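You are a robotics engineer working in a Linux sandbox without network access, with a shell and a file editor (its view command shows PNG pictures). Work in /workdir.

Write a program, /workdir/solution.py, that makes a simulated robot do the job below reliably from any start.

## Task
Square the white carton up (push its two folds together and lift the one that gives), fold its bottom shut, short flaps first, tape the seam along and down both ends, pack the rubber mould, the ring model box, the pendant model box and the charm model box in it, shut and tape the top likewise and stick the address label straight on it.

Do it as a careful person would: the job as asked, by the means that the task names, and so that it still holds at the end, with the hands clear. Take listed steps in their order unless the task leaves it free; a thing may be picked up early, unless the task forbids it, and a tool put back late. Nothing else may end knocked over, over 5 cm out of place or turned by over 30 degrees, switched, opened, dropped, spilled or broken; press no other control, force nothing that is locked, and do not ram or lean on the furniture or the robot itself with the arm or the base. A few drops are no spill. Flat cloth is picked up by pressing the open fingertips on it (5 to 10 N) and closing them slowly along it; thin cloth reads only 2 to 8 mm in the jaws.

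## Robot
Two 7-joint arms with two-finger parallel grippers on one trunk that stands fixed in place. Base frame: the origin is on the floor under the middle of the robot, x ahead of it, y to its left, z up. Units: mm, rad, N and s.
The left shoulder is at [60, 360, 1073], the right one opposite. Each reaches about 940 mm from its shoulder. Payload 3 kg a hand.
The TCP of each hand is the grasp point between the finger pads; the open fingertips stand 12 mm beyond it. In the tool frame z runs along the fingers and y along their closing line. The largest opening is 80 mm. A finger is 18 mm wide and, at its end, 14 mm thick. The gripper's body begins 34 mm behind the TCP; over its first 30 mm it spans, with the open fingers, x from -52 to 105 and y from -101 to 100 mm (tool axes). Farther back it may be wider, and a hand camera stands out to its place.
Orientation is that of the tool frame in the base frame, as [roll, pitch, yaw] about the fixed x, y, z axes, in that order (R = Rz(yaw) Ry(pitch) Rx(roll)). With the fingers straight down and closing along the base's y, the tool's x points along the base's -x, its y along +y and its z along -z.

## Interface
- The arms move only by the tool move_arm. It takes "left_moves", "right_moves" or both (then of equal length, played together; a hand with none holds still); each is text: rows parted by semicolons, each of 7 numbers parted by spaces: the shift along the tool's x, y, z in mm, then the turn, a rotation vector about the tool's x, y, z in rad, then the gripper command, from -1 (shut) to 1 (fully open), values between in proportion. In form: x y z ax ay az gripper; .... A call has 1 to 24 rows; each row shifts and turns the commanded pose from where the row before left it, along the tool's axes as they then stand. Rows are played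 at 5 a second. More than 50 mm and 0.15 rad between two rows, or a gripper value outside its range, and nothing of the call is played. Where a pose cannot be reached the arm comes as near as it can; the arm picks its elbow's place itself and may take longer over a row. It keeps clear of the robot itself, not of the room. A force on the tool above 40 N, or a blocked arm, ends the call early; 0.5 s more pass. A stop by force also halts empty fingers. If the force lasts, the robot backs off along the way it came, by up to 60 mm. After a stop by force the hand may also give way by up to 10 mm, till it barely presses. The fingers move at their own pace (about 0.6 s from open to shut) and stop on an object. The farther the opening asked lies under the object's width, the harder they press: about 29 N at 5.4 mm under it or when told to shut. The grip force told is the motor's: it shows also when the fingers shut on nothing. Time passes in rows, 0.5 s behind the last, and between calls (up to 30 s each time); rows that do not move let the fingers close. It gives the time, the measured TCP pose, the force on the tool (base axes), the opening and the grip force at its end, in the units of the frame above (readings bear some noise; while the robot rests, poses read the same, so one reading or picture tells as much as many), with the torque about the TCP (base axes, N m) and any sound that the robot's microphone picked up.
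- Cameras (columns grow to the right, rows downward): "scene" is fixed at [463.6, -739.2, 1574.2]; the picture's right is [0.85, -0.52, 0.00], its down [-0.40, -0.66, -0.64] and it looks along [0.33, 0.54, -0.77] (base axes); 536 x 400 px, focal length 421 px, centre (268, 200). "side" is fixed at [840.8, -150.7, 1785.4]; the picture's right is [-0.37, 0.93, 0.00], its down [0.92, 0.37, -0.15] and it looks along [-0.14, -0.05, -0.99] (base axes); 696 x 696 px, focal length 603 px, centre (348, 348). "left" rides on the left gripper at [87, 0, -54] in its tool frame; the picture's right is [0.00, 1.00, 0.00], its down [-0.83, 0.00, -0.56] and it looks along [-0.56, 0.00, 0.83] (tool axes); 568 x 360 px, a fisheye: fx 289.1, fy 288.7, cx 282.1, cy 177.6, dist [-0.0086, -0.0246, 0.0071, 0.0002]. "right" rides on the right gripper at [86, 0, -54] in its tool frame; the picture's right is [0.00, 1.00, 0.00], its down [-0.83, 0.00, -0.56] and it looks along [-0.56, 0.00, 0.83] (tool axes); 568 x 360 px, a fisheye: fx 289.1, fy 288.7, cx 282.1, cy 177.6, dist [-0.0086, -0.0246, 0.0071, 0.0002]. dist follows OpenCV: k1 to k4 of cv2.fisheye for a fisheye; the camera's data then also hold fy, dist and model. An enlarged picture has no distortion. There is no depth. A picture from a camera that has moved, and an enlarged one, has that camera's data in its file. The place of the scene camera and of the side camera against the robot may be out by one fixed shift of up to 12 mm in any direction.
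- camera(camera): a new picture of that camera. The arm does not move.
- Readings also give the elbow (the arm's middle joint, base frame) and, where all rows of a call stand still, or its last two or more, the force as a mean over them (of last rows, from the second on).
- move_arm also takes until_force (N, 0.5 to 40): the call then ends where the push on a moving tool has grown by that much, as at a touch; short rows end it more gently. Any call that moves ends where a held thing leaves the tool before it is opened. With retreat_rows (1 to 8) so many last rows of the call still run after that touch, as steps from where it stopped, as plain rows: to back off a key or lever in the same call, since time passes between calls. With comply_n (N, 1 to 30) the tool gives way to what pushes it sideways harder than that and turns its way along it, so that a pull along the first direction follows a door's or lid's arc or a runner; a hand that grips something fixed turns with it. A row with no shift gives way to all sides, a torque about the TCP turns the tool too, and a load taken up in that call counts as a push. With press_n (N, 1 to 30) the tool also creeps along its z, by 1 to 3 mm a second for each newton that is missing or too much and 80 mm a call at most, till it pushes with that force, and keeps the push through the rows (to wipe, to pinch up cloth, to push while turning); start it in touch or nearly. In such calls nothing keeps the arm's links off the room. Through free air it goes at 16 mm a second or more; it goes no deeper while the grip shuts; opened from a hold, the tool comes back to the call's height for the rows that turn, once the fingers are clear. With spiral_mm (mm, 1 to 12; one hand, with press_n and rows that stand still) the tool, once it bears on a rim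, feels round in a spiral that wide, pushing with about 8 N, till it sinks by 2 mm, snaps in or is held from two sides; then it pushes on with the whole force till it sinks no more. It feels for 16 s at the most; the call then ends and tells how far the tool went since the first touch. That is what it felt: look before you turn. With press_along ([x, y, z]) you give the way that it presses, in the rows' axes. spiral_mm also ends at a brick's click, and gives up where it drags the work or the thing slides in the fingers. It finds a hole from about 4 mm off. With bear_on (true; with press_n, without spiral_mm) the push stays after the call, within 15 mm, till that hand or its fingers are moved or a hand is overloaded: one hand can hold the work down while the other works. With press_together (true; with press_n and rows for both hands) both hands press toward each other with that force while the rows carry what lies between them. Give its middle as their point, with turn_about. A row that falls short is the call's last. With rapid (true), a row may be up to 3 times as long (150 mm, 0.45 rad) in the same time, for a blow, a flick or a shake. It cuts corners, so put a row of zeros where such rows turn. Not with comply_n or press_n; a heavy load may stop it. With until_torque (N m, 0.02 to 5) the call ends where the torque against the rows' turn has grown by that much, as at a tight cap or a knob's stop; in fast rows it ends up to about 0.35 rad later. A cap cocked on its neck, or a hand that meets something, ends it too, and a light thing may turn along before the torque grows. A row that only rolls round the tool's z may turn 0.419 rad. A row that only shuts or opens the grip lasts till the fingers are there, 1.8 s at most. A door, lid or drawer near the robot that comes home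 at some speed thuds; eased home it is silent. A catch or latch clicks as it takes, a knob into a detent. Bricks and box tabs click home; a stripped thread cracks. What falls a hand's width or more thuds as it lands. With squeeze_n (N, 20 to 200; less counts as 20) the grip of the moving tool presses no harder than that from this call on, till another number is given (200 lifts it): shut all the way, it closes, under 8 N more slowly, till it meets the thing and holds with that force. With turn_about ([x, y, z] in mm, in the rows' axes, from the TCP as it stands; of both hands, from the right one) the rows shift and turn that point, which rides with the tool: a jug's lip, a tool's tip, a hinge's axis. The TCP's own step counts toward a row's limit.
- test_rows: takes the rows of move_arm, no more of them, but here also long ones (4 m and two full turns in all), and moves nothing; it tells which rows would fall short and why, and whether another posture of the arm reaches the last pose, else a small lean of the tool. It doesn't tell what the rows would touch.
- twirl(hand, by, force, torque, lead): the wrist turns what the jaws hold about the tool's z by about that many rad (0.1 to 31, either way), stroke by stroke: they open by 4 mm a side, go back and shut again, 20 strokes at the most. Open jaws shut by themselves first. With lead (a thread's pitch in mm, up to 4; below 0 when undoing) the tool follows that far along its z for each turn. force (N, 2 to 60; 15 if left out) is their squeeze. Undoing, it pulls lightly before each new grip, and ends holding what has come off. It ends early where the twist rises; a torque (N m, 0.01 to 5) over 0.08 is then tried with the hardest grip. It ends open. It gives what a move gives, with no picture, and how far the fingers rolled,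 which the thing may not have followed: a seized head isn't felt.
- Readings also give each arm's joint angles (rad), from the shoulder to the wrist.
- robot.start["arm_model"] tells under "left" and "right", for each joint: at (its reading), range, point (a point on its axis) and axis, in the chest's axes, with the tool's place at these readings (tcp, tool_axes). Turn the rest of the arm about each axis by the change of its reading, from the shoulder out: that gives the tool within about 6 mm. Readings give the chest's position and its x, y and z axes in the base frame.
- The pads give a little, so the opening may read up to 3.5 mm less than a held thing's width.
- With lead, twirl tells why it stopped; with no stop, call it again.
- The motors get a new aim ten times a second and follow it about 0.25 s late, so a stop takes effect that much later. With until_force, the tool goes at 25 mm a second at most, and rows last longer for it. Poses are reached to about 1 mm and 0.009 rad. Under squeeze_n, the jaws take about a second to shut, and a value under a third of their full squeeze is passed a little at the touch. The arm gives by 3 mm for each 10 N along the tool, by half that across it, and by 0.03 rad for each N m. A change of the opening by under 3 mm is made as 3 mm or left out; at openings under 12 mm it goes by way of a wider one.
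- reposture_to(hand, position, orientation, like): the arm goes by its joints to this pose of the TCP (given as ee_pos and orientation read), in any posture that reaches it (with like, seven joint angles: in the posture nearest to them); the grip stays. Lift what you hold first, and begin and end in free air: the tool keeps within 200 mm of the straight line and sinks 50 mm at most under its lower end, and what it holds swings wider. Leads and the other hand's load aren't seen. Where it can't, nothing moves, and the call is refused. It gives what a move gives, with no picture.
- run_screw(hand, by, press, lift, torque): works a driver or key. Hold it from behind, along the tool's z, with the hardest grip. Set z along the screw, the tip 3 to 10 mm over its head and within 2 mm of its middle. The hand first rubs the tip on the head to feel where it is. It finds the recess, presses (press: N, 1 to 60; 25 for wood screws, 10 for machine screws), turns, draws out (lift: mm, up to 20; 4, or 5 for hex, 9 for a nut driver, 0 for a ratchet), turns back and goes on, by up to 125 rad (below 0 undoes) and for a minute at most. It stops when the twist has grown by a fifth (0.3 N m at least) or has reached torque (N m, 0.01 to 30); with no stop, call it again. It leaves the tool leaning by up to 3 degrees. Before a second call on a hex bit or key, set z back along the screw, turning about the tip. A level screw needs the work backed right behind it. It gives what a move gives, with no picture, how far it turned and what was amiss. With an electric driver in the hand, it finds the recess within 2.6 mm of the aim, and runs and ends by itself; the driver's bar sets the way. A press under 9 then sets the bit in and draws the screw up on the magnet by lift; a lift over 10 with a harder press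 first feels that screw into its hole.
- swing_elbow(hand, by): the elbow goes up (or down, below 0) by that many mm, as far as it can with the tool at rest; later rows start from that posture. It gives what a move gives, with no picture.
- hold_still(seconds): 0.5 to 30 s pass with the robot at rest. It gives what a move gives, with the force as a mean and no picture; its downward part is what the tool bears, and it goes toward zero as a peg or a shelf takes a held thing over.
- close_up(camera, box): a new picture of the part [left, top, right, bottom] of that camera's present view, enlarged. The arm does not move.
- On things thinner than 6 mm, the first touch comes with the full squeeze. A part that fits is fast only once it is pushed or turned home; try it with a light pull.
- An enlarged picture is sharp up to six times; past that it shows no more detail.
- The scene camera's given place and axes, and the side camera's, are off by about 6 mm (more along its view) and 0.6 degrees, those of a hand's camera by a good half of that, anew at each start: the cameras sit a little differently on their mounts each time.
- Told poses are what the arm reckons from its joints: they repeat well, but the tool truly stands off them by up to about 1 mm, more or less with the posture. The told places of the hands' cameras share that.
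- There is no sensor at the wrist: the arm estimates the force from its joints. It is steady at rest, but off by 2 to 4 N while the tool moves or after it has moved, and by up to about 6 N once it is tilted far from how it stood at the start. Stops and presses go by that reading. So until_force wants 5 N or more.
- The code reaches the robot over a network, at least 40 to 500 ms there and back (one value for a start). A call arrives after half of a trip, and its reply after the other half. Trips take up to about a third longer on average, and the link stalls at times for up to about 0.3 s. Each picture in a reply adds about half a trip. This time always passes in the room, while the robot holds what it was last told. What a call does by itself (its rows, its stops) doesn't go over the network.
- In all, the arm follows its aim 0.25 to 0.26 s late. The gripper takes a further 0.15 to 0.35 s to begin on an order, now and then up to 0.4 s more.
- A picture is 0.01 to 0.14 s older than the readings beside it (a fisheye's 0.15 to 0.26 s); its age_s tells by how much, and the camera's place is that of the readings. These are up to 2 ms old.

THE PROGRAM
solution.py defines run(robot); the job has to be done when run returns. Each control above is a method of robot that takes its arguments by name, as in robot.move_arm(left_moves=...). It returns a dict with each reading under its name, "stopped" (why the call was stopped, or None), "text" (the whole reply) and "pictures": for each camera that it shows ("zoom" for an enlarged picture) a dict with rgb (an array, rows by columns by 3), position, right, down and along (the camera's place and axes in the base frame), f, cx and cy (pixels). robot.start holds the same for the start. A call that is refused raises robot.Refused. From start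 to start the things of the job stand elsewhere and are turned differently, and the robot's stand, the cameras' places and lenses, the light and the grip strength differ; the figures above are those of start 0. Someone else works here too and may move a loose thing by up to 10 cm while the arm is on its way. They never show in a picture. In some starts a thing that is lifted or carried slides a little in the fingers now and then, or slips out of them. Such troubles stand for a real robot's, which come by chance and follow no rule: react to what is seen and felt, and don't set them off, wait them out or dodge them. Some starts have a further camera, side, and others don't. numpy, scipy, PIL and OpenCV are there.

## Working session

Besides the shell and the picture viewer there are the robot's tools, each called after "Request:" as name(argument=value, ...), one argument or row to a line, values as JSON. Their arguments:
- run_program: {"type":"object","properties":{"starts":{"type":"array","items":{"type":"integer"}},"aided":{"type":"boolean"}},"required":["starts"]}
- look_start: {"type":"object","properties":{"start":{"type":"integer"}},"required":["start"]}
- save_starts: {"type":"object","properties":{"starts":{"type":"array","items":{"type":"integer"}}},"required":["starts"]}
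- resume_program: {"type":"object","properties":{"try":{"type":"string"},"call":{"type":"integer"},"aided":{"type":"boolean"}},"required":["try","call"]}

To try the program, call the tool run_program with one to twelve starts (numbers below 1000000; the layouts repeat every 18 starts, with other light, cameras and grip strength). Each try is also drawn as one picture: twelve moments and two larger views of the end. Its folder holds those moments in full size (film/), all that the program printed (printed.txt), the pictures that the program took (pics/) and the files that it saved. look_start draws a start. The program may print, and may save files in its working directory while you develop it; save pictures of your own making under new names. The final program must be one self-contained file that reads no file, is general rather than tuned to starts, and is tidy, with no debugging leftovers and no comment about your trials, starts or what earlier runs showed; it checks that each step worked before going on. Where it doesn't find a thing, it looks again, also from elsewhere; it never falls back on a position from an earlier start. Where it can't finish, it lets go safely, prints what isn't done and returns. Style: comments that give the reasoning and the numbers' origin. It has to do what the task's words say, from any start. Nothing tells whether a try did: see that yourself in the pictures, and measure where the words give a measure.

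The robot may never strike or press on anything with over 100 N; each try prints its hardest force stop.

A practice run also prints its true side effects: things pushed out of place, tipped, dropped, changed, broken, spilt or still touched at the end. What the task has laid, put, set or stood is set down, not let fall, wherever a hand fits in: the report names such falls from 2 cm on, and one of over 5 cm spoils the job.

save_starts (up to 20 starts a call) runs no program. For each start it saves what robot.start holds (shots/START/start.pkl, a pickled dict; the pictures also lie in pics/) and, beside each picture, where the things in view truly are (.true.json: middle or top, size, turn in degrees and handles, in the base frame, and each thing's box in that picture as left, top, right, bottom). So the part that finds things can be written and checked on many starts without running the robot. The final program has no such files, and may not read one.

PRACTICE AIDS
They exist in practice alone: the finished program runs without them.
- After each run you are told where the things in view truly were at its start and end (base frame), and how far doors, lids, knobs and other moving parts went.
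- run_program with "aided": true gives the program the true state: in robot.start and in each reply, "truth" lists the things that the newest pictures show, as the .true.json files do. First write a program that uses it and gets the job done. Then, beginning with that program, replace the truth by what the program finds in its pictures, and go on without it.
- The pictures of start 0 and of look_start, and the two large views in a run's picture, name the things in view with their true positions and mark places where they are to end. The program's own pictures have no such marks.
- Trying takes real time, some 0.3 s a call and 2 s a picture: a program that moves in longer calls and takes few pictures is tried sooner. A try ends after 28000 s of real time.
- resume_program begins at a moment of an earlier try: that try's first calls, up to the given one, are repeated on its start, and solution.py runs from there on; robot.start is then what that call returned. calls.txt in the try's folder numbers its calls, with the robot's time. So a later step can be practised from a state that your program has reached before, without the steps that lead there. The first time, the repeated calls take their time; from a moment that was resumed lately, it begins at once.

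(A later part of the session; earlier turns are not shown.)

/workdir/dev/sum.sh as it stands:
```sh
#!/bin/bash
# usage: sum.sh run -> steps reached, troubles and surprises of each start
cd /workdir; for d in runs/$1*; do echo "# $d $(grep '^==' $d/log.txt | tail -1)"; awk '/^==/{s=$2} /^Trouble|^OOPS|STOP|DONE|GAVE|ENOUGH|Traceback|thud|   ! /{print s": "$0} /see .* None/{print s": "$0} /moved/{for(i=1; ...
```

Request:
run_program(
  starts=[54,45,44,46,37,39,40,43],
  aided=true,
)

```text
start 54: the program ran to its end; ended at 1682 s after 962 calls; force stops 0; side effects: none; picture: runs/097_start54/film.png
truly, at the start (base frame, mm): white carton middle [691.0, -287.0, 742.0], turned -70.0 degrees; rubber mould middle [670.0, 6.0, 750.0], turned 47.0 degrees; white carton inside top [652.0, -302.0, 818.0], turned -70.0 degrees; ring model box middle [591.0, -114.0, 758.0], turned 56.0 degrees; pendant model box middle [572.0, 30.0, 755.0], turned -119.0 degrees; charm model box middle [727.0, 161.0, 755.0], turned -25.0 degrees; address label middle [805.0, -32.0, 815.0], turned -98.0 degrees; white carton left bottom flap middle [604.0, -287.0, 748.0], turned to 0.0 degrees (shut 90.0, open 0.0); white carton front bottom flap middle [610.0, -317.0, 742.0], turned to 0.0 degrees (shut 90.0, open 0.0); white carton back bottom flap middle [662.0, -458.0, 751.0], turned to 0.0 degrees (shut 90.0, open 0.0); white carton left wall middle [681.0, -259.0, 748.0], turned to 2.0 degrees (shut 90.0, open 0.0); white carton back wall middle [743.0, -428.0, 751.0], turned to 178.0 degrees (shut 90.0, open 0.0); label feeder middle [831.0, -36.0, 777.0], turned -98.0 degrees; white carton left top flap middle [758.0, -230.0, 748.0], turned to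 0.0 degrees (shut 90.0, open 0.0); white carton front top flap middle [772.0, -257.0, 742.0], turned to 0.0 degrees (shut 90.0, open 0.0); white carton back top flap middle [824.0, -398.0, 751.0], turned to 0.0 degrees (shut 90.0, open 0.0)
truly, at the end (base frame, mm): white carton middle [595.0, -267.0, 790.0], turned 157.0 degrees; rubber mould middle [641.0, -163.0, 754.0], turned 157.0 degrees; white carton inside top [624.0, -197.0, 748.0], turned 157.0 degrees; ring model box middle [605.0, -237.0, 762.0], turned -112.0 degrees; pendant model box middle [635.0, -164.0, 779.0], turned 67.0 degrees; charm model box middle [604.0, -240.0, 795.0], turned 157.0 degrees; address label middle [640.0, -171.0, 840.0], turned -112.0 degrees
truly, parts that move: white carton left bottom flap turns from 90 (shut) to 0 (open) degrees: 0 at the start, 0 to 109.8 on the way, 89.7 at the end; white carton front bottom flap turns from 90 (shut) to 0 (open) degrees: 0 at the start, -1.8 to 90.3 on the way, 90 at the end; white carton back bottom flap turns from 90 (shut) to 0 (open) degrees: 0 at the start, -1.5 to 90.3 on the way, 90 at the end; white carton left wall turns from 90 (shut) to 0 (open) degrees: 2 at the start, 2 to 98.6 on the way, 88.9 at the end; white carton back wall turns from 90 (shut) to 0 (open) degrees: 178 at the start, 81.4 to 178 on the way, 91.1 at the end; white carton left top flap turns from 90 (shut) to 0 (open) degrees: 0 at the start, 0 to 107.2 on the way, 89.8 at the end; white carton front top flap turns from 90 (shut) to 0 (open) degrees: 0 at the start, -1.5 to 90.3 on the way, 90 at the end; white carton back top flap turns from 90 (shut) to 0 (open) degrees: 0 at the start, -1.5 to 90.3 on the way, 90.1 at the end

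start 45: the program ran to its end; ended at 399 s after 240 calls; force stops 0; side effects: none; picture: runs/097_start45/film.png
truly, at the start (base frame, mm): white carton middle [493.0, -248.0, 742.0], turned -88.0 degrees; rubber mould middle [432.0, -77.0, 750.0], turned 109.0 degrees; white carton inside top [451.0, -249.0, 818.0], turned -88.0 degrees; ring model box middle [503.0, 37.0, 758.0], turned -71.0 degrees; pendant model box middle [442.0, 172.0, 755.0], turned -127.0 degrees; charm model box middle [628.0, 43.0, 755.0], turned -95.0 degrees; address label middle [681.0, -118.0, 815.0], turned -117.0 degrees; white carton back bottom flap middle [411.0, -401.0, 751.0], turned to 0.0 degrees (shut 90.0, open 0.0); white carton right bottom flap middle [416.0, -431.0, 744.0], turned to -0.0 degrees (shut 90.0, open 0.0); white carton back wall middle [497.0, -398.0, 751.0], turned to 178.0 degrees (shut 90.0, open 0.0); white carton front bottom flap middle [406.0, -251.0, 742.0], turned to 0.0 degrees (shut 90.0, open 0.0); white carton left bottom flap middle [409.0, -221.0, 748.0], turned to 0.0 degrees (shut 90.0, open 0.0); white carton right wall middle [498.0, -428.0, 744.0], turned to 2.0 degrees (shut 90.0, open 0.0); white carton left wall middle [492.0, -218.0, 748.0], turned to 2.0 degrees (shut 90.0, open 0.0); white carton back top flap middle [584.0, -395.0, 751.0], turned to 0.0 degrees (shut 90.0, open 0.0); white carton right top flap middle [581.0, -425.0, 744.0], turned to -0.0 degrees (shut 90.0, open 0.0)
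truly, at the end (base frame, mm): white carton middle [466.0, -157.0, 742.0], turned -115.0 degrees; rubber mould middle [581.0, 213.0, 750.0], turned 154.0 degrees; white carton inside top [428.0, -140.0, 818.0], turned -115.0 degrees; ring model box middle [503.0, 37.0, 758.0], turned -71.0 degrees; pendant model box middle [442.0, 172.0, 755.0], turned -127.0 degrees; charm model box middle [628.0, 43.0, 755.0], turned -95.0 degrees; address label middle [681.0, -118.0, 815.0], turned -117.0 degrees; white carton left wall middle [479.0, -130.0, 748.0], turned to 2.0 degrees (shut 90.0, open 0.0); white carton right wall middle [391.0, -321.0, 744.0], turned to 2.0 degrees (shut 90.0, open 0.0); white carton left bottom flap middle [404.0, -96.0, 748.0], turned to 0.0 degrees (shut 90.0, open 0.0); white carton right top flap middle [466.0, -355.0, 744.0], turned to -0.0 degrees (shut 90.0, open 0.0); white carton left top flap middle [554.0, -164.0, 748.0], turned to 0.0 degrees (shut 90.0, open 0.0); white carton back wall middle [404.0, -294.0, 751.0], turned to 178.0 degrees (shut 90.0, open 0.0); white carton back top flap middle [482.0, -330.0, 751.0], turned to 0.0 degrees (shut 90.0, open 0.0); white carton right bottom flap middle [316.0, -287.0, 744.0], turned to -0.0 degrees (shut 90.0, open 0.0); white carton front bottom flap middle [388.0, -121.0, 742.0], turned to 0.0 degrees (shut 90.0, open 0.0)
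truly, parts that move: white carton back bottom flap turns from 90 (shut) to 0 (open) degrees: 0 at the start, 0 to 0 on the way, 0 at the end; white carton right bottom flap turns from 90 (shut) to 0 (open) degrees: -0 at the start, -0 to -0 on the way, -0 at the end; white carton back wall turns from 90 (shut) to 0 (open) degrees: 178 at the start, 178 to 178 on the way, 178 at the end; white carton front bottom flap turns from 90 (shut) to 0 (open) degrees: 0 at the start, 0 to 0 on the way, 0 at the end; white carton left bottom flap turns from 90 (shut) to 0 (open) degrees: 0 at the start, 0 to 0 on the way, 0 at the end; white carton right wall turns from 90 (shut) to 0 (open) degrees: 2 at the start, 2 to 2 on the way, 2 at the end; white carton left wall turns from 90 (shut) to 0 (open) degrees: 2 at the start, 2 to 2 on the way, 2 at the end; white carton back top flap turns from 90 (shut) to 0 (open) degrees: 0 at the start, 0 to 0 on the way, 0 at the end

start 44: the program ran to its end; ended at 1910 s after 996 calls; force stops 0; side effects: none; picture: runs/097_start44/film.png
truly, at the start (base frame, mm): white carton middle [574.0, -265.0, 742.0], turned -105.0 degrees; rubber mould middle [511.0, -21.0, 750.0], turned -22.0 degrees; white carton inside top [533.0, -254.0, 818.0], turned -105.0 degrees; ring model box middle [541.0, 145.0, 758.0], turned -176.0 degrees; pendant model box middle [446.0, 103.0, 755.0], turned -177.0 degrees; charm model box middle [692.0, 110.0, 755.0], turned 31.0 degrees; address label middle [702.0, -19.0, 815.0], turned -111.0 degrees; white carton left wall middle [582.0, -236.0, 748.0], turned to 2.0 degrees (shut 90.0, open 0.0); white carton back wall middle [535.0, -410.0, 751.0], turned to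 178.0 degrees (shut 90.0, open 0.0); white carton left top flap middle [661.0, -257.0, 748.0], turned to 0.0 degrees (shut 90.0, open 0.0); white carton front top flap middle [657.0, -287.0, 742.0], turned to 0.0 degrees (shut 90.0, open 0.0); white carton left bottom flap middle [502.0, -214.0, 748.0], turned to 0.0 degrees (shut 90.0, open 0.0); white carton back top flap middle [618.0, -432.0, 751.0], turned to 0.0 degrees (shut 90.0, open 0.0); white carton front bottom flap middle [490.0, -242.0, 742.0], turned to 0.0 degrees (shut 90.0, open 0.0); white carton back bottom flap middle [451.0, -387.0, 751.0], turned to 0.0 degrees (shut 90.0, open 0.0); white carton right wall middle [527.0, -439.0, 744.0], turned to 2.0 degrees (shut 90.0, open 0.0)
truly, at the end (base frame, mm): white carton middle [604.0, -318.0, 790.0], turned 168.0 degrees; rubber mould middle [627.0, -203.0, 754.0], turned -11.0 degrees; white carton inside top [620.0, -243.0, 748.0], turned 168.0 degrees; ring model box middle [607.0, -286.0, 762.0], turned 79.0 degrees; pendant model box middle [624.0, -207.0, 779.0], turned -101.0 degrees; charm model box middle [606.0, -279.0, 795.0], turned 78.0 degrees; address label middle [626.0, -209.0, 840.0], turned -101.0 degrees
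truly, parts that move: white carton left wall turns from 90 (shut) to 0 (open) degrees: 2 at the start, 2 to 98.7 on the way, 88.9 at the end; white carton back wall turns from 90 (shut) to 0 (open) degrees: 178 at the start, 81.3 to 178 on the way, 91.1 at the end; white carton left top flap turns from 90 (shut) to 0 (open) degrees: 0 at the start, 0 to 107.9 on the way, 89.9 at the end; white carton front top flap turns from 90 (shut) to 0 (open) degrees: 0 at the start, -1.8 to 90.3 on the way, 90.2 at the end; white carton left bottom flap turns from 90 (shut) to 0 (open) degrees: 0 at the start, 0 to 108.6 on the way, 89.7 at the end; white carton back top flap turns from 90 (shut) to 0 (open) degrees: 0 at the start, -1.5 to 90.3 on the way, 90.2 at the end; white carton front bottom flap turns from 90 (shut) to 0 (open) degrees: 0 at the start, -15.1 to 90.3 on the way, 90 at the end; white carton back bottom flap turns from 90 (shut) to 0 (open) degrees: 0 at the start, -16.4 to 90.3 on the way, 90 at the end

start 46: the program ran to its end; ended at 1547 s after 854 calls; force stops 0; side effects: none; picture: runs/097_start46/film.png
truly, at the start (base frame, mm): rubber mould middle [643.0, 147.0, 750.0], turned 69.0 degrees; white carton inside top [610.0, -204.0, 818.0], turned -97.0 degrees; ring model box middle [468.0, -209.0, 758.0], turned 70.0 degrees; pendant model box middle [528.0, 21.0, 755.0], turned -179.0 degrees; charm model box middle [401.0, -49.0, 755.0], turned 125.0 degrees; address label middle [665.0, -14.0, 815.0], turned -71.0 degrees; white carton back bottom flap middle [548.0, -347.0, 751.0], turned to 0.0 degrees (shut 90.0, open 0.0); white carton back wall middle [634.0, -357.0, 751.0], turned to 178.0 degrees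 (shut 90.0, open 0.0); white carton front bottom flap middle [566.0, -198.0, 742.0], turned to 0.0 degrees (shut 90.0, open 0.0); label feeder middle [690.0, -6.0, 777.0], turned -71.0 degrees; white carton left bottom flap middle [573.0, -169.0, 748.0], turned to 0.0 degrees (shut 90.0, open 0.0); white carton back top flap middle [720.0, -367.0, 751.0], turned to 0.0 degrees (shut 90.0, open 0.0); white carton left wall middle [655.0, -178.0, 748.0], turned to 2.0 degrees (shut 90.0, open 0.0); red tape gun middle [607.0, -624.0, 769.0], turned 20.0 degrees; white carton front top flap middle [737.0, -218.0, 742.0], turned to 0.0 degrees (shut 90.0, open 0.0); white carton left top flap middle [737.0, -188.0, 748.0], turned to 0.0 degrees (shut 90.0, open 0.0)
truly, at the end (base frame, mm): white carton middle [598.0, -317.0, 790.0], turned -179.0 degrees; rubber mould middle [597.0, -198.0, 754.0], turned -179.0 degrees; white carton inside top [598.0, -240.0, 748.0], turned -179.0 degrees; ring model box middle [593.0, -283.0, 762.0], turned -89.0 degrees; pendant model box middle [596.0, -204.0, 779.0], turned -89.0 degrees; charm model box middle [592.0, -279.0, 795.0], turned 90.0 degrees; address label middle [596.0, -204.0, 840.0], turned -89.0 degrees
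truly, parts that move: white carton back bottom flap turns from 90 (shut) to 0 (open) degrees: 0 at the start, -1.5 to 90.3 on the way, 90 at the end; white carton back wall turns from 90 (shut) to 0 (open) degrees: 178 at the start, 81.6 to 178 on the way, 91.1 at the end; white carton front bottom flap turns from 90 (shut) to 0 (open) degrees: 0 at the start, -1.6 to 90.3 on the way, 90 at the end; white carton left bottom flap turns from 90 (shut) to 0 (open) degrees: 0 at the start, 0 to 110.6 on the way, 89.7 at the end; white carton back top flap turns from 90 (shut) to 0 (open) degrees: 0 at the start, -1.5 to 90.3 on the way, 90.2 at the end; white carton left wall turns from 90 (shut) to 0 (open) degrees: 2 at the start, 2 to 98.4 on the way, 88.9 at the end; white carton front top flap turns from 90 (shut) to 0 (open) degrees: 0 at the start, -1.5 to 90.3 on the way, 90.2 at the end; white carton left top flap turns from 90 (shut) to 0 (open) degrees: 0 at the start, 0 to 106.7 on the way, 89.9 at the end

start 37: the program ran to its end; ended at 1846 s after 1085 calls; force stops 0; side effects: none; picture: runs/097_start37/film.png
truly, at the start (base frame, mm): white carton middle [669.0, -246.0, 742.0], turned -101.0 degrees; rubber mould middle [746.0, 132.0, 750.0], turned 62.0 degrees; white carton inside top [628.0, -238.0, 818.0], turned -101.0 degrees; ring model box middle [506.0, -6.0, 758.0], turned -138.0 degrees; pendant model box middle [529.0, 130.0, 755.0], turned 177.0 degrees; charm model box middle [598.0, -23.0, 755.0], turned 115.0 degrees; address label middle [750.0, 8.0, 815.0], turned -99.0 degrees; label feeder middle [776.0, 4.0, 777.0], turned -99.0 degrees; white carton back bottom flap middle [556.0, -376.0, 751.0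], turned to 0.0 degrees (shut 90.0, open 0.0); white carton right bottom flap middle [554.0, -407.0, 744.0], turned to -0.0 degrees (shut 90.0, open 0.0); white carton front bottom flap middle [585.0, -229.0, 742.0], turned to 0.0 degrees (shut 90.0, open 0.0); white carton back wall middle [640.0, -393.0, 751.0], turned to 178.0 degrees (shut 90.0, open 0.0); white carton left bottom flap middle [594.0, -200.0, 748.0], turned to 0.0 degrees (shut 90.0, open 0.0); white carton right wall middle [635.0, -423.0, 744.0], turned to 2.0 degrees (shut 90.0, open 0.0); white carton left wall middle [675.0, -216.0, 748.0], turned to 2.0 degrees (shut 90.0, open 0.0); white carton back top flap middle [725.0, -410.0, 751.0], turned to 0.0 degrees (shut 90.0, open 0.0)
truly, at the end (base frame, mm): white carton middle [593.0, -254.0, 790.0], turned 168.0 degrees; rubber mould middle [618.0, -141.0, 754.0], turned 169.0 degrees; white carton inside top [608.0, -179.0, 748.0], turned 168.0 degrees; ring model box middle [598.0, -221.0, 762.0], turned -101.0 degrees; pendant model box middle [614.0, -146.0, 779.0], turned -102.0 degrees; charm model box middle [599.0, -215.0, 795.0], turned 80.0 degrees; address label middle [624.0, -149.0, 840.0], turned -102.0 degrees
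truly, parts that move: white carton back bottom flap turns from 90 (shut) to 0 (open) degrees: 0 at the start, -1.5 to 90.3 on the way, 90 at the end; white carton right bottom flap turns from 90 (shut) to 0 (open) degrees: -0 at the start, -0 to 108.2 on the way, 89.7 at the end; white carton front bottom flap turns from 90 (shut) to 0 (open) degrees: 0 at the start, -1.9 to 90.3 on the way, 90 at the end; white carton back wall turns from 90 (shut) to 0 (open) degrees: 178 at the start, 79.6 to 178 on the way, 91.1 at the end; white carton left bottom flap turns from 90 (shut) to 0 (open) degrees: 0 at the start, 0 to 107.1 on the way, 89.7 at the end; white carton right wall turns from 90 (shut) to 0 (open) degrees: 2 at the start, 2 to 100.4 on the way, 88.9 at the end; white carton left wall turns from 90 (shut) to 0 (open) degrees: 2 at the start, 2 to 100.4 on the way, 88.9 at the end; white carton back top flap turns from 90 (shut) to 0 (open) degrees: 0 at the start, -1.4 to 90.3 on the way, 90.2 at the end

start 39: the program ran to its end; ended at 1865 s after 1056 calls; force stops 0; side effects: none; picture: runs/097_start39/film.png
truly, at the start (base frame, mm): white carton middle [519.0, -210.0, 742.0], turned -31.0 degrees; rubber mould middle [535.0, 26.0, 750.0], turned -10.0 degrees; white carton inside top [497.0, -246.0, 818.0], turned -31.0 degrees; ring model box middle [385.0, -1.0, 758.0], turned -112.0 degrees; pendant model box middle [434.0, 122.0, 755.0], turned 21.0 degrees; charm model box middle [566.0, 181.0, 755.0], turned 125.0 degrees; address label middle [640.0, -5.0, 815.0], turned -103.0 degrees; white carton back bottom flap middle [602.0, -362.0, 751.0], turned to 0.0 degrees (shut 90.0, open 0.0); white carton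 back wall middle [647.0, -288.0, 751.0], turned to 178.0 degrees (shut 90.0, open 0.0); white carton right bottom flap middle [629.0, -374.0, 744.0], turned to -0.0 degrees (shut 90.0, open 0.0); red tape gun middle [597.0, -507.0, 769.0], turned 12.0 degrees; white carton front bottom flap middle [474.0, -284.0, 742.0], turned to 0.0 degrees (shut 90.0, open 0.0); white carton back top flap middle [692.0, -214.0, 751.0], turned to 0.0 degrees (shut 90.0, open 0.0); white carton left bottom flap middle [450.0, -265.0, 748.0], turned to 0.0 degrees (shut 90.0, open 0.0); white carton left wall middle [493.0, -194.0, 748.0], turned to 2.0 degrees (shut 90.0, open 0.0); label feeder middle [665.0, -11.0, 777.0], turned -103.0 degrees
truly, at the end (base frame, mm): white carton middle [601.0, -319.0, 790.0], turned -180.0 degrees; rubber mould middle [600.0, -200.0, 754.0], turned -180.0 degrees; white carton inside top [601.0, -242.0, 748.0], turned -180.0 degrees; ring model box middle [601.0, -286.0, 762.0], turned -90.0 degrees; pendant model box middle [603.0, -206.0, 779.0], turned 90.0 degrees; charm model box middle [601.0, -284.0, 795.0], turned -90.0 degrees; address label middle [602.0, -205.0, 840.0], turned -90.0 degrees
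truly, parts that move: white carton back bottom flap turns from 90 (shut) to 0 (open) degrees: 0 at the start, -16.6 to 90.3 on the way, 90 at the end; white carton back wall turns from 90 (shut) to 0 (open) degrees: 178 at the start, 81.1 to 178 on the way, 91 at the end; white carton right bottom flap turns from 90 (shut) to 0 (open) degrees: -0 at the start, -0 to 108.3 on the way, 89.7 at the end; white carton front bottom flap turns from 90 (shut) to 0 (open) degrees: 0 at the start, -16.4 to 90.3 on the way, 90 at the end; white carton back top flap turns from 90 (shut) to 0 (open) degrees: 0 at the start, -1.4 to 90.3 on the way, 90.2 at the end; white carton left bottom flap turns from 90 (shut) to 0 (open) degrees: 0 at the start, 0 to 108.1 on the way, 89.7 at the end; white carton left wall turns from 90 (shut) to 0 (open) degrees: 2 at the start, 2 to 98.9 on the way, 89 at the end; white carton left top flap turns from 90 (shut) to 0 (open) degrees: 0 at the start, -0.4 to 108.1 on the way, 89.9 at the end

start 40: the program ran to its end; ended at 1659 s after 865 calls; force stops 0; side effects: none; picture: runs/097_start40/film.png
truly, at the start (base frame, mm): white carton middle [550.0, -173.0, 742.0], turned -27.0 degrees; rubber mould middle [526.0, 73.0, 750.0], turned 163.0 degrees; white carton inside top [531.0, -211.0, 818.0], turned -27.0 degrees; ring model box middle [442.0, 94.0, 758.0], turned -19.0 degrees; pendant model box middle [493.0, 306.0, 755.0], turned -137.0 degrees; charm model box middle [530.0, 208.0, 755.0], turned -31.0 degrees; address label middle [657.0, 210.0, 815.0], turned -115.0 degrees; label feeder middle [681.0, 199.0, 777.0], turned -115.0 degrees; white carton back bottom flap middle [645.0, -318.0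, 751.0], turned to 0.0 degrees (shut 90.0, open 0.0); white carton back wall middle [684.0, -240.0, 751.0], turned to 178.0 degrees (shut 90.0, open 0.0); white carton front bottom flap middle [511.0, -250.0, 742.0], turned to 0.0 degrees (shut 90.0, open 0.0); white carton left bottom flap middle [486.0, -233.0, 748.0], turned to 0.0 degrees (shut 90.0, open 0.0); white carton left wall middle [523.0, -160.0, 748.0], turned to 2.0 degrees (shut 90.0, open 0.0); white carton back top flap middle [723.0, -163.0, 751.0], turned to 0.0 degrees (shut 90.0, open 0.0); white carton right top flap middle [748.0, -180.0, 744.0], turned to -0.0 degrees (shut 90.0, open 0.0); white carton front top flap middle [589.0, -96.0, 742.0], turned to 0.0 degrees (shut 90.0, open 0.0)
truly, at the end (base frame, mm): white carton middle [591.0, -237.0, 790.0], turned 168.0 degrees; rubber mould middle [613.0, -123.0, 754.0], turned 169.0 degrees; white carton inside top [606.0, -162.0, 748.0], turned 168.0 degrees; ring model box middle [595.0, -203.0, 762.0], turned -12.0 degrees; pendant model box middle [611.0, -128.0, 779.0], turned -101.0 degrees; charm model box middle [595.0, -207.0, 795.0], turned 168.0 degrees; address label middle [610.0, -126.0, 840.0], turned -102.0 degrees
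truly, parts that move: white carton back bottom flap turns from 90 (shut) to 0 (open) degrees: 0 at the start, -1.5 to 90.3 on the way, 90 at the end; white carton back wall turns from 90 (shut) to 0 (open) degrees: 178 at the start, 81 to 178 on the way, 91.1 at the end; white carton front bottom flap turns from 90 (shut) to 0 (open) degrees: 0 at the start, -1.8 to 90.3 on the way, 89.9 at the end; white carton left bottom flap turns from 90 (shut) to 0 (open) degrees: 0 at the start, 0 to 105.9 on the way, 89.7 at the end; white carton left wall turns from 90 (shut) to 0 (open) degrees: 2 at the start, 2 to 99 on the way, 88.9 at the end; white carton back top flap turns from 90 (shut) to 0 (open) degrees: 0 at the start, -1.2 to 90.3 on the way, 90.2 at the end; white carton right top flap turns from 90 (shut) to 0 (open) degrees: -0 at the start, -0.3 to 108.3 on the way, 89.9 at the end; white carton front top flap turns from 90 (shut) to 0 (open) degrees: 0 at the start, -1.5 to 90.3 on the way, 90.2 at the end

start 43: the program ran to its end; ended at 1871 s after 990 calls; force stops 0; side effects: none; picture: runs/097_start43/film.png
truly, at the start (base frame, mm): white carton middle [744.0, -301.0, 742.0], turned -127.0 degrees; rubber mould middle [749.0, -81.0, 750.0], turned -107.0 degrees; white carton inside top [710.0, -275.0, 818.0], turned -127.0 degrees; ring model box middle [775.0, 106.0, 758.0], turned -19.0 degrees; pendant model box middle [630.0, -89.0, 755.0], turned 5.0 degrees; charm model box middle [788.0, 16.0, 755.0], turned 92.0 degrees; address label middle [896.0, -77.0, 815.0], turned -109.0 degrees; white carton back bottom flap middle [584.0, -367.0, 751.0], turned to 0.0 degrees (shut 90.0, open 0.0); white carton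 right bottom flap middle [569.0, -394.0, 744.0], turned to -0.0 degrees (shut 90.0, open 0.0); white carton back wall middle [653.0, -420.0, 751.0], turned to 178.0 degrees (shut 90.0, open 0.0); white carton front bottom flap middle [675.0, -248.0, 742.0], turned to 0.0 degrees (shut 90.0, open 0.0); white carton left bottom flap middle [696.0, -227.0, 748.0], turned to 0.0 degrees (shut 90.0, open 0.0); white carton back top flap middle [721.0, -472.0, 751.0], turned to 0.0 degrees (shut 90.0, open 0.0); white carton left wall middle [762.0, -277.0, 748.0], turned to 2.0 degrees (shut 90.0, open 0.0); white carton right top flap middle [700.0, -494.0, 744.0], turned to -0.0 degrees (shut 90.0, open 0.0); white carton front top flap middle [812.0, -353.0, 742.0], turned to 0.0 degrees (shut 90.0, open 0.0)
truly, at the end (base frame, mm): white carton middle [611.0, -257.0, 790.0], turned 121.0 degrees; rubber mould middle [712.0, -198.0, 754.0], turned -59.0 degrees; white carton inside top [677.0, -218.0, 748.0], turned 121.0 degrees; ring model box middle [640.0, -236.0, 762.0], turned -59.0 degrees; pendant model box middle [706.0, -199.0, 779.0], turned 30.0 degrees; charm model box middle [636.0, -239.0, 795.0], turned -59.0 degrees; address label middle [710.0, -208.0, 840.0], turned -149.0 degrees
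truly, parts that move: white carton back bottom flap turns from 90 (shut) to 0 (open) degrees: 0 at the start, -1.5 to 90.3 on the way, 90 at the end; white carton right bottom flap turns from 90 (shut) to 0 (open) degrees: -0 at the start, -0 to 107.3 on the way, 89.7 at the end; white carton back wall turns from 90 (shut) to 0 (open) degrees: 178 at the start, 79.3 to 178 on the way, 91.1 at the end; white carton front bottom flap turns from 90 (shut) to 0 (open) degrees: 0 at the start, -1.6 to 90.3 on the way, 90 at the end; white carton left bottom flap turns from 90 (shut) to 0 (open) degrees: 0 at the start, 0 to 108.6 on the way, 89.7 at the end; white carton back top flap turns from 90 (shut) to 0 (open) degrees: 0 at the start, -0.8 to 90.3 on the way, 90.1 at the end; white carton left wall turns from 90 (shut) to 0 (open) degrees: 2 at the start, 2 to 100.7 on the way, 88.9 at the end; white carton right top flap turns from 90 (shut) to 0 (open) degrees: -0 at the start, -1.3 to 107.7 on the way, 89.8 at the end
```

```bash
cd /workdir; dev/sum.sh 097; grep -h TAPED runs/097*/log.txt
```

```text
# runs/097_start37 == 12 stick the label on #1009 t=1742
4: Trouble: the tape does not catch on the carton
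4: OOPS #362 Trouble <lambda>/tape/draw_tape/start_tape
4:   see carton #382 [ 621.8 -135.5  863.7] -22.9 moved 20.7 2.0 q94/1 sk88.3 [92. 49. 77. 46.] TRUE [ 622.2 -132.   864. ] y-23.0 sk[87.8] Kb51 fb45 
12: DONE #1085 t=1846
# runs/097_start39 == 12 stick the label on #980 t=1752
1:   see ring #80 [391.4 -69.4 740.1] -112.3 moved 67.1 0.4 q90/2 true [392.0, -68.0, 758.0] -112.0
12: DONE #1056 t=1865
# runs/097_start40 == 12 stick the label on #789 t=1533
1:   see carton #57 [ 565.3 -232.4  739.7] -103.5 moved 14.6 10.5 q95/1 
12: DONE #865 t=1659
# runs/097_start43 == 12 stick the label on #913 t=1748
1:   see pendant #78 [705.1 -66.4 740. ] 3.1 moved 79.6 2.0 q90/2 true [706.0, -67.0, 755.0] 3.0
1:   see pendant #81 None  q48/25 true [706.0, -67.0, 755.0] 3.0
1:   see carton #119 [ 649.7 -195.   740. ] -108.1 moved 15.7 6.1 q85/1 
4:   see carton #460 None  q56/35 sk88.7 [90. 90. 90. 90.] TRUE [ 692.2 -159.5  864. ] y-2.0 sk[88.6] Kb90 Kt1 fb90 lb90 rb90 
12: DONE #990 t=1871
# runs/097_start44 == 12 stick the label on #918 t=1782
9:    STOP stopped in row 6 (left hand): the held thing left the tool; the commanded pose is now the measured one
9: Trouble: stopped in row 6 (left hand): the held thing left the tool; the commanded pose is now the measured one
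9: OOPS #636 Trouble <lambda>/pack/aside/set_aside/pick/shift/go/move/move
9:   see charm #660 [708.9 101.3 740.3] -0.4 moved 16.8 31.1 q88/1 true [707.0, 101.0, 755.0] -1.0
12: DONE #996 t=1910
# runs/097_start45 == 1 square the carton up #42 t=70
1: Trouble: the right arm found no free way
1: OOPS #84 Trouble erect/square/take_stand/travel/assume
1: Trouble: the right arm found no free way
1: OOPS #122 Trouble erect/square/take_stand/travel/assume
1: Trouble: the right arm found no free way
1: OOPS #162 Trouble erect/square/take_stand/travel/assume
1: Trouble: the right arm found no free way
1: OOPS #202 Trouble erect/square/take_stand/travel/assume
1: ENOUGH
# runs/097_start46 == 12 stick the label on #777 t=1432
12: DONE #853 t=1546
# runs/097_start54 == 12 stick the label on #887 t=1573
1:   see carton #115 [562.4 -61.8 739.9] -49.8 moved 28.0 46.2 q93/2 
3:   see feeder #216 None  q18/5 
12: DONE #962 t=1682
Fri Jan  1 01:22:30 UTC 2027
  TAPED #491 -1 True #############################..................
  TAPED #543 1 True ##############################.................
  TAPED #971 -1 True ###############################################
  TAPED #1009 1 True ###############################################
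  TAPED #422 -1 True #############################..................
  TAPED #511 1 True ##############################.................
  TAPED #943 -1 True ###############################################
  TAPED #980 1 True ###############################################
  TAPED #300 -1 True #############################..................
  TAPED #368 1 True #############################..................
  TAPED #753 -1 True ###############################################
  TAPED #789 1 True ###############################################
  TAPED #414 -1 True #############################..................
  TAPED #469 1 True #############################..................
  TAPED #874 -1 True ###############################################
  TAPED #913 1 True ###############################################
  TAPED #350 -1 True #############################..................
  TAPED #435 1 True #############################..................
  TAPED #881 -1 True ###############################################
  TAPED #918 1 True ###############################################
  TAPED #321 -1 True ############################...................
  TAPED #373 1 True #############################..................
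  TAPED #740 -1 True ###############################################
  TAPED #777 1 True ###############################################
  TAPED #384 -1 True #############################..................
  TAPED #435 1 True #############################..................
  TAPED #849 -1 True ###############################################
  TAPED #887 1 True ###############################################
```

```bash
cd /workdir && ls && cp -r src bak/src_c14a && wc -l src/* && cat runs/097_start45/log.txt | head -150
```

```text
__pycache__
bak
dev
pics
runs
shots
solution.py
src
start0
tmp
   187 src/a_geom.py
   311 src/b_arm.py
   279 src/c_sight.py
   294 src/d_paths.py
   308 src/e_eyes.py
   147 src/f_sites.py
   625 src/g_job.py
  2151 total
== 0 find the things #0 t=0
   hop right True d0.69 err 0.03 18.2s [ 0.13  0.37 -0.32  1.87  0.32  0.96 -1.05] [-0.04  0.04 -0.24  1.83  0.21  1.29 -1.74] 
  .touch<survey! t=69 r p[ 679.6 -410.3  752.1] F[-1.4  0.1  0.4] o80.1
  .survey t=70 r p[ 679.5 -410.2  871.4] F[-1.1  0.4 -2.1] o80.1
== 1 square the carton up #42 t=70
  site [ 435. -220.  740.] -114  0 81s
  aside rubber mould False
  .grip<pick t=101 l p[ 419.8  380.1 1180. ] F[-0.5  0.1  0.9] o80.1
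  see rubber #50 [429.4 -78.  739.6] -160.6 moved 3.0 0.0 q89/1 true [432.0, -77.0, 750.0] 109.0
  .pick t=116 l p[429.4 -77.1 755.1] F[ 0.6 -1.   0.2] o80.1
  .grip<pick t=118 l p[429.5 -77.3 755.4] F[ 0.5 -0.8  0.1] o46.8
  .pick t=120 l p[429.  -77.4 885.4] F[-0.2 -1.2 -2.2] o46.8
  .put t=126 l p[580.  211.6 795.7] F[-0.2 -0.8 -0.9] o46.8
  .touch<put! t=131 l p[580.3 211.6 755.5] F[ 0.2 -0.9  0.5] o46.8
  .put t=134 l p[580.2 211.2 815.8] F[-0.2 -1.  -1.3] o60.6
  .put t=135 l p[598.9 250.7 855.8] F[-0.9 -1.3  0.3] o79.8
  see rubber #62 [580.  211.1 739.6] -115.6 moved 1.1 0.1 q89/1 true [581.0, 213.0, 750.0] 154.0
  see carton #71 [ 495.4 -321.5  739.6] -87.8 moved 0.8 0.2 q93/1 
  .drag t=149 r p[ 495.1 -320.9  767.7] F[-2.1  0.6 -0.4] o80.1
  .bear<drag t=150 r p[ 494.7 -321.   765.3] F[-2.5  0.5  2.6] o80.1
  .bear<drag t=151 r p[ 494.7 -320.9  765. ] F[-3.7  0.6  7.9] o80.1
  .drag t=158 r p[ 434.6 -218.2  764.8] F[-2.   3.3  8.3] o79.8
  .drag t=159 r p[ 434.3 -220.4  892.1] F[-1.7 -0.2 -1. ] o80.1
  see carton #79 [ 436.  -226.2  739.6] -114.4 moved 6.2 0.4 q91/1 
   hop right False d0.76 err 0.76 0.0s [ 1.2  -1.33 -1.49  2.85 -1.49  1.62 -0.23] [ 1.44 -0.84 -1.47  2.77 -1.11  1.09  0.54] 
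   hop right False d0.76 err 0.76 0.0s [ 1.2  -1.33 -1.49  2.85 -1.49  1.62 -0.23] [ 1.44 -0.84 -1.47  2.77 -1.11  1.09  0.54] 
   hop right False d0.36 err 0.36 0.0s [ 1.2  -1.33 -1.49  2.85 -1.49  1.62 -0.23] [ 1.32 -1.02 -1.48  2.81 -1.26  1.27  0.13] 
   hop right False d0.36 err 0.36 0.0s [ 1.2  -1.33 -1.49  2.85 -1.49  1.62 -0.23] [ 1.32 -1.02 -1.48  2.81 -1.26  1.27  0.13] 
   hop right False d0.19 err 0.19 0.0s [ 1.2  -1.33 -1.49  2.85 -1.49  1.62 -0.23] [ 1.27 -1.19 -1.5   2.83 -1.38  1.43 -0.05] 
   hop right False d0.19 err 0.19 0.0s [ 1.2  -1.33 -1.49  2.85 -1.49  1.62 -0.23] [ 1.27 -1.19 -1.5   2.83 -1.38  1.43 -0.05] 
   hop right False d0.09 err 0.09 0.0s [ 1.24 -1.27 -1.5   2.84 -1.43  1.51 -0.14] [ 1.27 -1.19 -1.5   2.83 -1.38  1.43 -0.05] 
   hop right False d0.11 err 0.11 0.0s [ 1.22 -1.27 -1.5   2.84 -1.43  1.54 -0.14] [ 1.27 -1.19 -1.5   2.83 -1.38  1.43 -0.05] 
   hop right False d0.11 err 0.11 0.0s [ 1.27 -1.28 -1.49  2.86 -1.43  1.51 -0.16] [ 1.27 -1.19 -1.5   2.83 -1.38  1.43 -0.05] 
   hop right False d0.11 err 0.11 0.0s [ 1.22 -1.25 -1.53  2.84 -1.44  1.54 -0.13] [ 1.27 -1.19 -1.5   2.83 -1.38  1.43 -0.05] 
   hop right False d0.10 err 0.10 0.0s [ 1.25 -1.29 -1.5   2.87 -1.38  1.48 -0.08] [ 1.27 -1.19 -1.5   2.83 -1.38  1.43 -0.05] 
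   hop right False d0.19 err 0.19 0.0s [ 1.2  -1.33 -1.49  2.85 -1.49  1.62 -0.23] [ 1.29 -1.14 -1.47  2.83 -1.34  1.53 -0.07] 
Trouble: the right arm found no free way
OOPS #84 Trouble erect/square/take_stand/travel/assume
fail t=167 l p[ 420.1  379.9 1179.9] F[-0.6 -0.3 -0.5] o79.8 | r p[ 341.8 -392.8  863. ] F[-2.4 -0.5 -2. ] o49.9
  T v01_fail carton [466, -157, 742] y-115.0 t0 lw=2
  .withdraw t=171 r p[ 341.1 -393.   991. ] F[-1.7  1.  -1.1] o49.9
  see carton #91 [ 434.7 -225.1  739.6] -114.1 moved 1.7 0.3 q86/1 
  see gun #95 [ 559.5 -701.7  739.6] 5.4 moved 4.1 0.2 q95/1 
  see feeder #101 [ 681.9 -118.9  739.6] -27.2 moved 1.8 0.2 q92/1 
  see rubber #104 [581.7 213.3 739.6] -115.5 moved 2.7 0.1 q88/1 true [581.0, 213.0, 750.0] 154.0
  see ring #107 [505.   37.1 739.6] -160.7 moved 1.7 0.9 q88/1 true [503.0, 37.0, 758.0] -71.0
  see pendant #110 [444.  172.3 739.6] -127.1 moved 2.1 0.5 q90/1 true [442.0, 172.0, 755.0] -127.0
  see charm #114 [629.7  42.7 739.6] -94.5 moved 1.3 0.1 q88/1 true [628.0, 43.0, 755.0] -95.0
  site [ 435. -225.  740.] -114 same 0 36s
   hop right False d0.76 err 0.76 0.0s [ 1.21 -1.33 -1.49  2.86 -1.49  1.62 -0.23] [ 0.9  -1.04 -0.99  2.1  -0.81  1.73  0.08] 
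   hop right False d0.38 err 0.38 0.0s [ 1.21 -1.33 -1.49  2.86 -1.49  1.62 -0.23] [ 1.03 -1.11 -1.25  2.48 -1.11  1.59 -0.1 ] 
   hop right False d0.38 err 0.38 0.0s [ 1.21 -1.33 -1.49  2.86 -1.49  1.62 -0.23] [ 1.03 -1.11 -1.25  2.48 -1.11  1.59 -0.1 ] 
   hop right False d0.23 err 0.23 0.0s [ 1.21 -1.33 -1.49  2.86 -1.49  1.62 -0.23] [ 1.11 -1.14 -1.37  2.67 -1.26  1.51 -0.19] 
   hop right False d0.23 err 0.23 0.0s [ 1.21 -1.33 -1.49  2.86 -1.49  1.62 -0.23] [ 1.11 -1.14 -1.37  2.67 -1.26  1.51 -0.19] 
   hop right False d0.18 err 0.18 0.0s [ 1.21 -1.33 -1.49  2.86 -1.49  1.62 -0.23] [ 1.15 -1.16 -1.44  2.76 -1.33  1.47 -0.22] 
   hop right False d0.18 err 0.18 0.0s [ 1.21 -1.33 -1.49  2.86 -1.49  1.62 -0.23] [ 1.15 -1.16 -1.44  2.76 -1.33  1.47 -0.22] 
   hop right False d0.07 err 0.07 0.0s [ 1.21 -1.33 -1.49  2.86 -1.49  1.62 -0.23] [ 1.19 -1.27 -1.48  2.8  -1.42  1.54 -0.22] 
Trouble: the right arm found no free way
OOPS #122 Trouble erect/square/take_stand/travel/assume
fail t=242 l p[517.  -40.8 865.1] F[-1.4 -1.7 -0.6] o49.7 | r p[ 368.2 -418.2  872. ] F[-1.9 -0.3  0. ] o49.9
  T v02_fail carton [466, -157, 742] y-115.0 t0 lw=2
  .withdraw t=246 l p[517.2 -40.8 990. ] F[-0.4  0.9 -0.6] o49.7 | r p[ 367.4 -418.8  990.2] F[-2.1  0.2 -1.3] o49.9
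  see carton #132 [ 434.3 -225.6  739.6] -114.2 moved 0.6 0.0 q88/1 
  see gun #136 [ 559.4 -701.8  739.6] 5.3 moved 0.2 0.1 q95/1 
  see feeder #142 [ 681.9 -119.1  739.6] -27.2 moved 0.1 0.0 q92/1 
  see rubber #145 [582.1 213.5 739.6] -116.1 moved 0.5 0.7 q88/1 true [581.0, 213.0, 750.0] 154.0
  see ring #148 [504.9  36.9 739.6] -160.7 moved 0.2 0.1 q88/1 true [503.0, 37.0, 758.0] -71.0
  see pendant #151 [444.7 171.6 739.6] -127.0 moved 1.0 0.0 q90/1 true [442.0, 172.0, 755.0] -127.0
  see charm #155 [629.7  44.2 739.6] -94.7 moved 1.5 0.2 q88/1 true [628.0, 43.0, 755.0] -95.0
  site [ 434. -226.  740.] -114 same 0 130s
   hop left True d0.74 err 0.01 31.9s [-0.16  0.42  0.86  1.96 -0.42  0.98 -0.07] [-0.21  0.14  0.83  1.96 -0.11  1.11  0.67] 
   hop right False d0.75 err 0.75 0.0s [ 1.2  -1.34 -1.49  2.86 -1.49  1.62 -0.23] [ 0.89 -1.04 -0.99  2.1  -0.81  1.72  0.08] 
   hop right False d0.38 err 0.38 0.0s [ 1.2  -1.34 -1.49  2.86 -1.49  1.62 -0.23] [ 1.02 -1.11 -1.25  2.48 -1.11  1.58 -0.1 ] 
   hop right False d0.38 err 0.38 0.0s [ 1.2  -1.34 -1.49  2.86 -1.49  1.62 -0.23] [ 1.02 -1.11 -1.25  2.48 -1.11  1.58 -0.1 ] 
   hop right False d0.22 err 0.22 0.0s [ 1.2  -1.34 -1.49  2.86 -1.49  1.62 -0.23] [ 1.11 -1.14 -1.38  2.67 -1.26  1.51 -0.18] 
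   hop right False d0.22 err 0.22 0.0s [ 1.2  -1.34 -1.49  2.86 -1.49  1.62 -0.23] [ 1.11 -1.14 -1.38  2.67 -1.26  1.51 -0.18] 
   hop right False d0.18 err 0.18 0.0s [ 1.2  -1.34 -1.49  2.86 -1.49  1.62 -0.23] [ 1.15 -1.16 -1.44  2.76 -1.33  1.47 -0.22] 
   hop right False d0.18 err 0.18 0.0s [ 1.2  -1.34 -1.49  2.86 -1.49  1.62 -0.23] [ 1.15 -1.16 -1.44  2.76 -1.33  1.47 -0.22] 
   hop right False d0.16 err 0.16 0.0s [ 1.2  -1.34 -1.49  2.86 -1.49  1.62 -0.23] [ 1.18 -1.18 -1.46  2.81 -1.38  1.47 -0.24] 
Trouble: the right arm found no free way
OOPS #162 Trouble erect/square/take_stand/travel/assume
fail t=322 l p[517.1 -41.4 864.6] F[-0.5  0.3  1.1] o49.7 | r p[ 367.8 -419.   872.8] F[-1.4  0.3  0.2] o49.9
  T v03_fail carton [466, -157, 742] y-115.0 t0 lw=2
  .withdraw t=325 l p[517.  -41.9 989.5] F[ 0.6 -0.7 -1.2] o49.7 | r p[ 367.9 -418.5  988.1] F[-2.7 -0.3 -1.2] o49.9
  see carton #172 [ 434.7 -225.1  739.6] -114.1 moved 0.5 0.1 q84/1 
  see gun #176 [ 559.4 -701.9  739.6] 5.3 moved 0.1 0.0 q95/1 
  see feeder #182 [ 682.1 -118.5  739.6] -27.2 moved 0.6 0.0 q92/1 
  see rubber #185 [582.2 213.3 739.6] -116.0 moved 0.2 0.1 q83/1 true [581.0, 213.0, 750.0] 154.0
  see ring #188 [505.2  37.2 739.6] -160.7 moved 0.5 0.1 q88/1 true [503.0, 37.0, 758.0] -71.0
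  see pendant #191 [444.1 172.  739.6] -126.8 moved 0.7 0.3 q90/1 true [442.0, 172.0, 755.0] -127.0
  see charm #195 [629.1  44.2 739.6] -95.0 moved 0.5 0.3 q88/1 true [628.0, 43.0, 755.0] -95.0
  site [ 435. -225.  740.] -114 same 0 145s
   hop left True d0.73 err 0.00 31.9s [-0.16  0.41  0.85  1.97 -0.4   0.96 -0.08] [-0.22  0.12  0.83  1.98 -0.09  1.09  0.65] 
   hop right False d0.76 err 0.76 0.0s [ 1.21 -1.33 -1.49  2.86 -1.49  1.62 -0.23] [ 0.9  -1.03 -0.99  2.1  -0.81  1.73  0.09] 
   hop right False d0.38 err 0.38 0.0s [ 1.21 -1.33 -1.49  2.86 -1.49  1.62 -0.23] [ 1.03 -1.11 -1.25  2.48 -1.11  1.59 -0.1 ] 
   hop right False d0.38 err 0.38 0.0s [ 1.21 -1.33 -1.49  2.86 -1.49  1.62 -0.23] [ 1.03 -1.11 -1.25  2.48 -1.11  1.59 -0.1 ] 
   hop right False d0.23 err 0.23 0.0s [ 1.21 -1.33 -1.49  2.86 -1.49  1.62 -0.23] [ 1.11 -1.14 -1.38  2.67 -1.26  1.51 -0.19] 
   hop right False d0.23 err 0.23 0.0s [ 1.21 -1.33 -1.49  2.86 -1.49  1.62 -0.23] [ 1.11 -1.14 -1.38  2.67 -1.26  1.51 -0.19] 
   hop right False d0.17 err 0.17 0.0s [ 1.21 -1.33 -1.49  2.86 -1.49  1.62 -0.23] [ 1.15 -1.16 -1.44  2.76 -1.33  1.47 -0.23] 
   hop right False d0.17 err 0.17 0.0s [ 1.21 -1.33 -1.49  2.86 -1.49  1.62 -0.23] [ 1.15 -1.16 -1.44  2.76 -1.33  1.47 -0.23] 
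   hop right False d0.16 err 0.16 0.0s [ 1.21 -1.33 -1.49  2.86 -1.49  1.62 -0.23] [ 1.18 -1.18 -1.46  2.81 -1.38  1.46 -0.24] 
Trouble: the right arm found no free way
OOPS #202 Trouble erect/square/take_stand/travel/assume
fail t=399 l p[517.  -41.  864.6] F[-0.3 -0.7  0.4] o49.7 | r p[ 368.1 -418.6  872.4] F[-1.6 -1.6 -1.5] o49.9
  T v04_fail carton [466, -157, 742] y-115.0 t0 lw=2
ENOUGH
```

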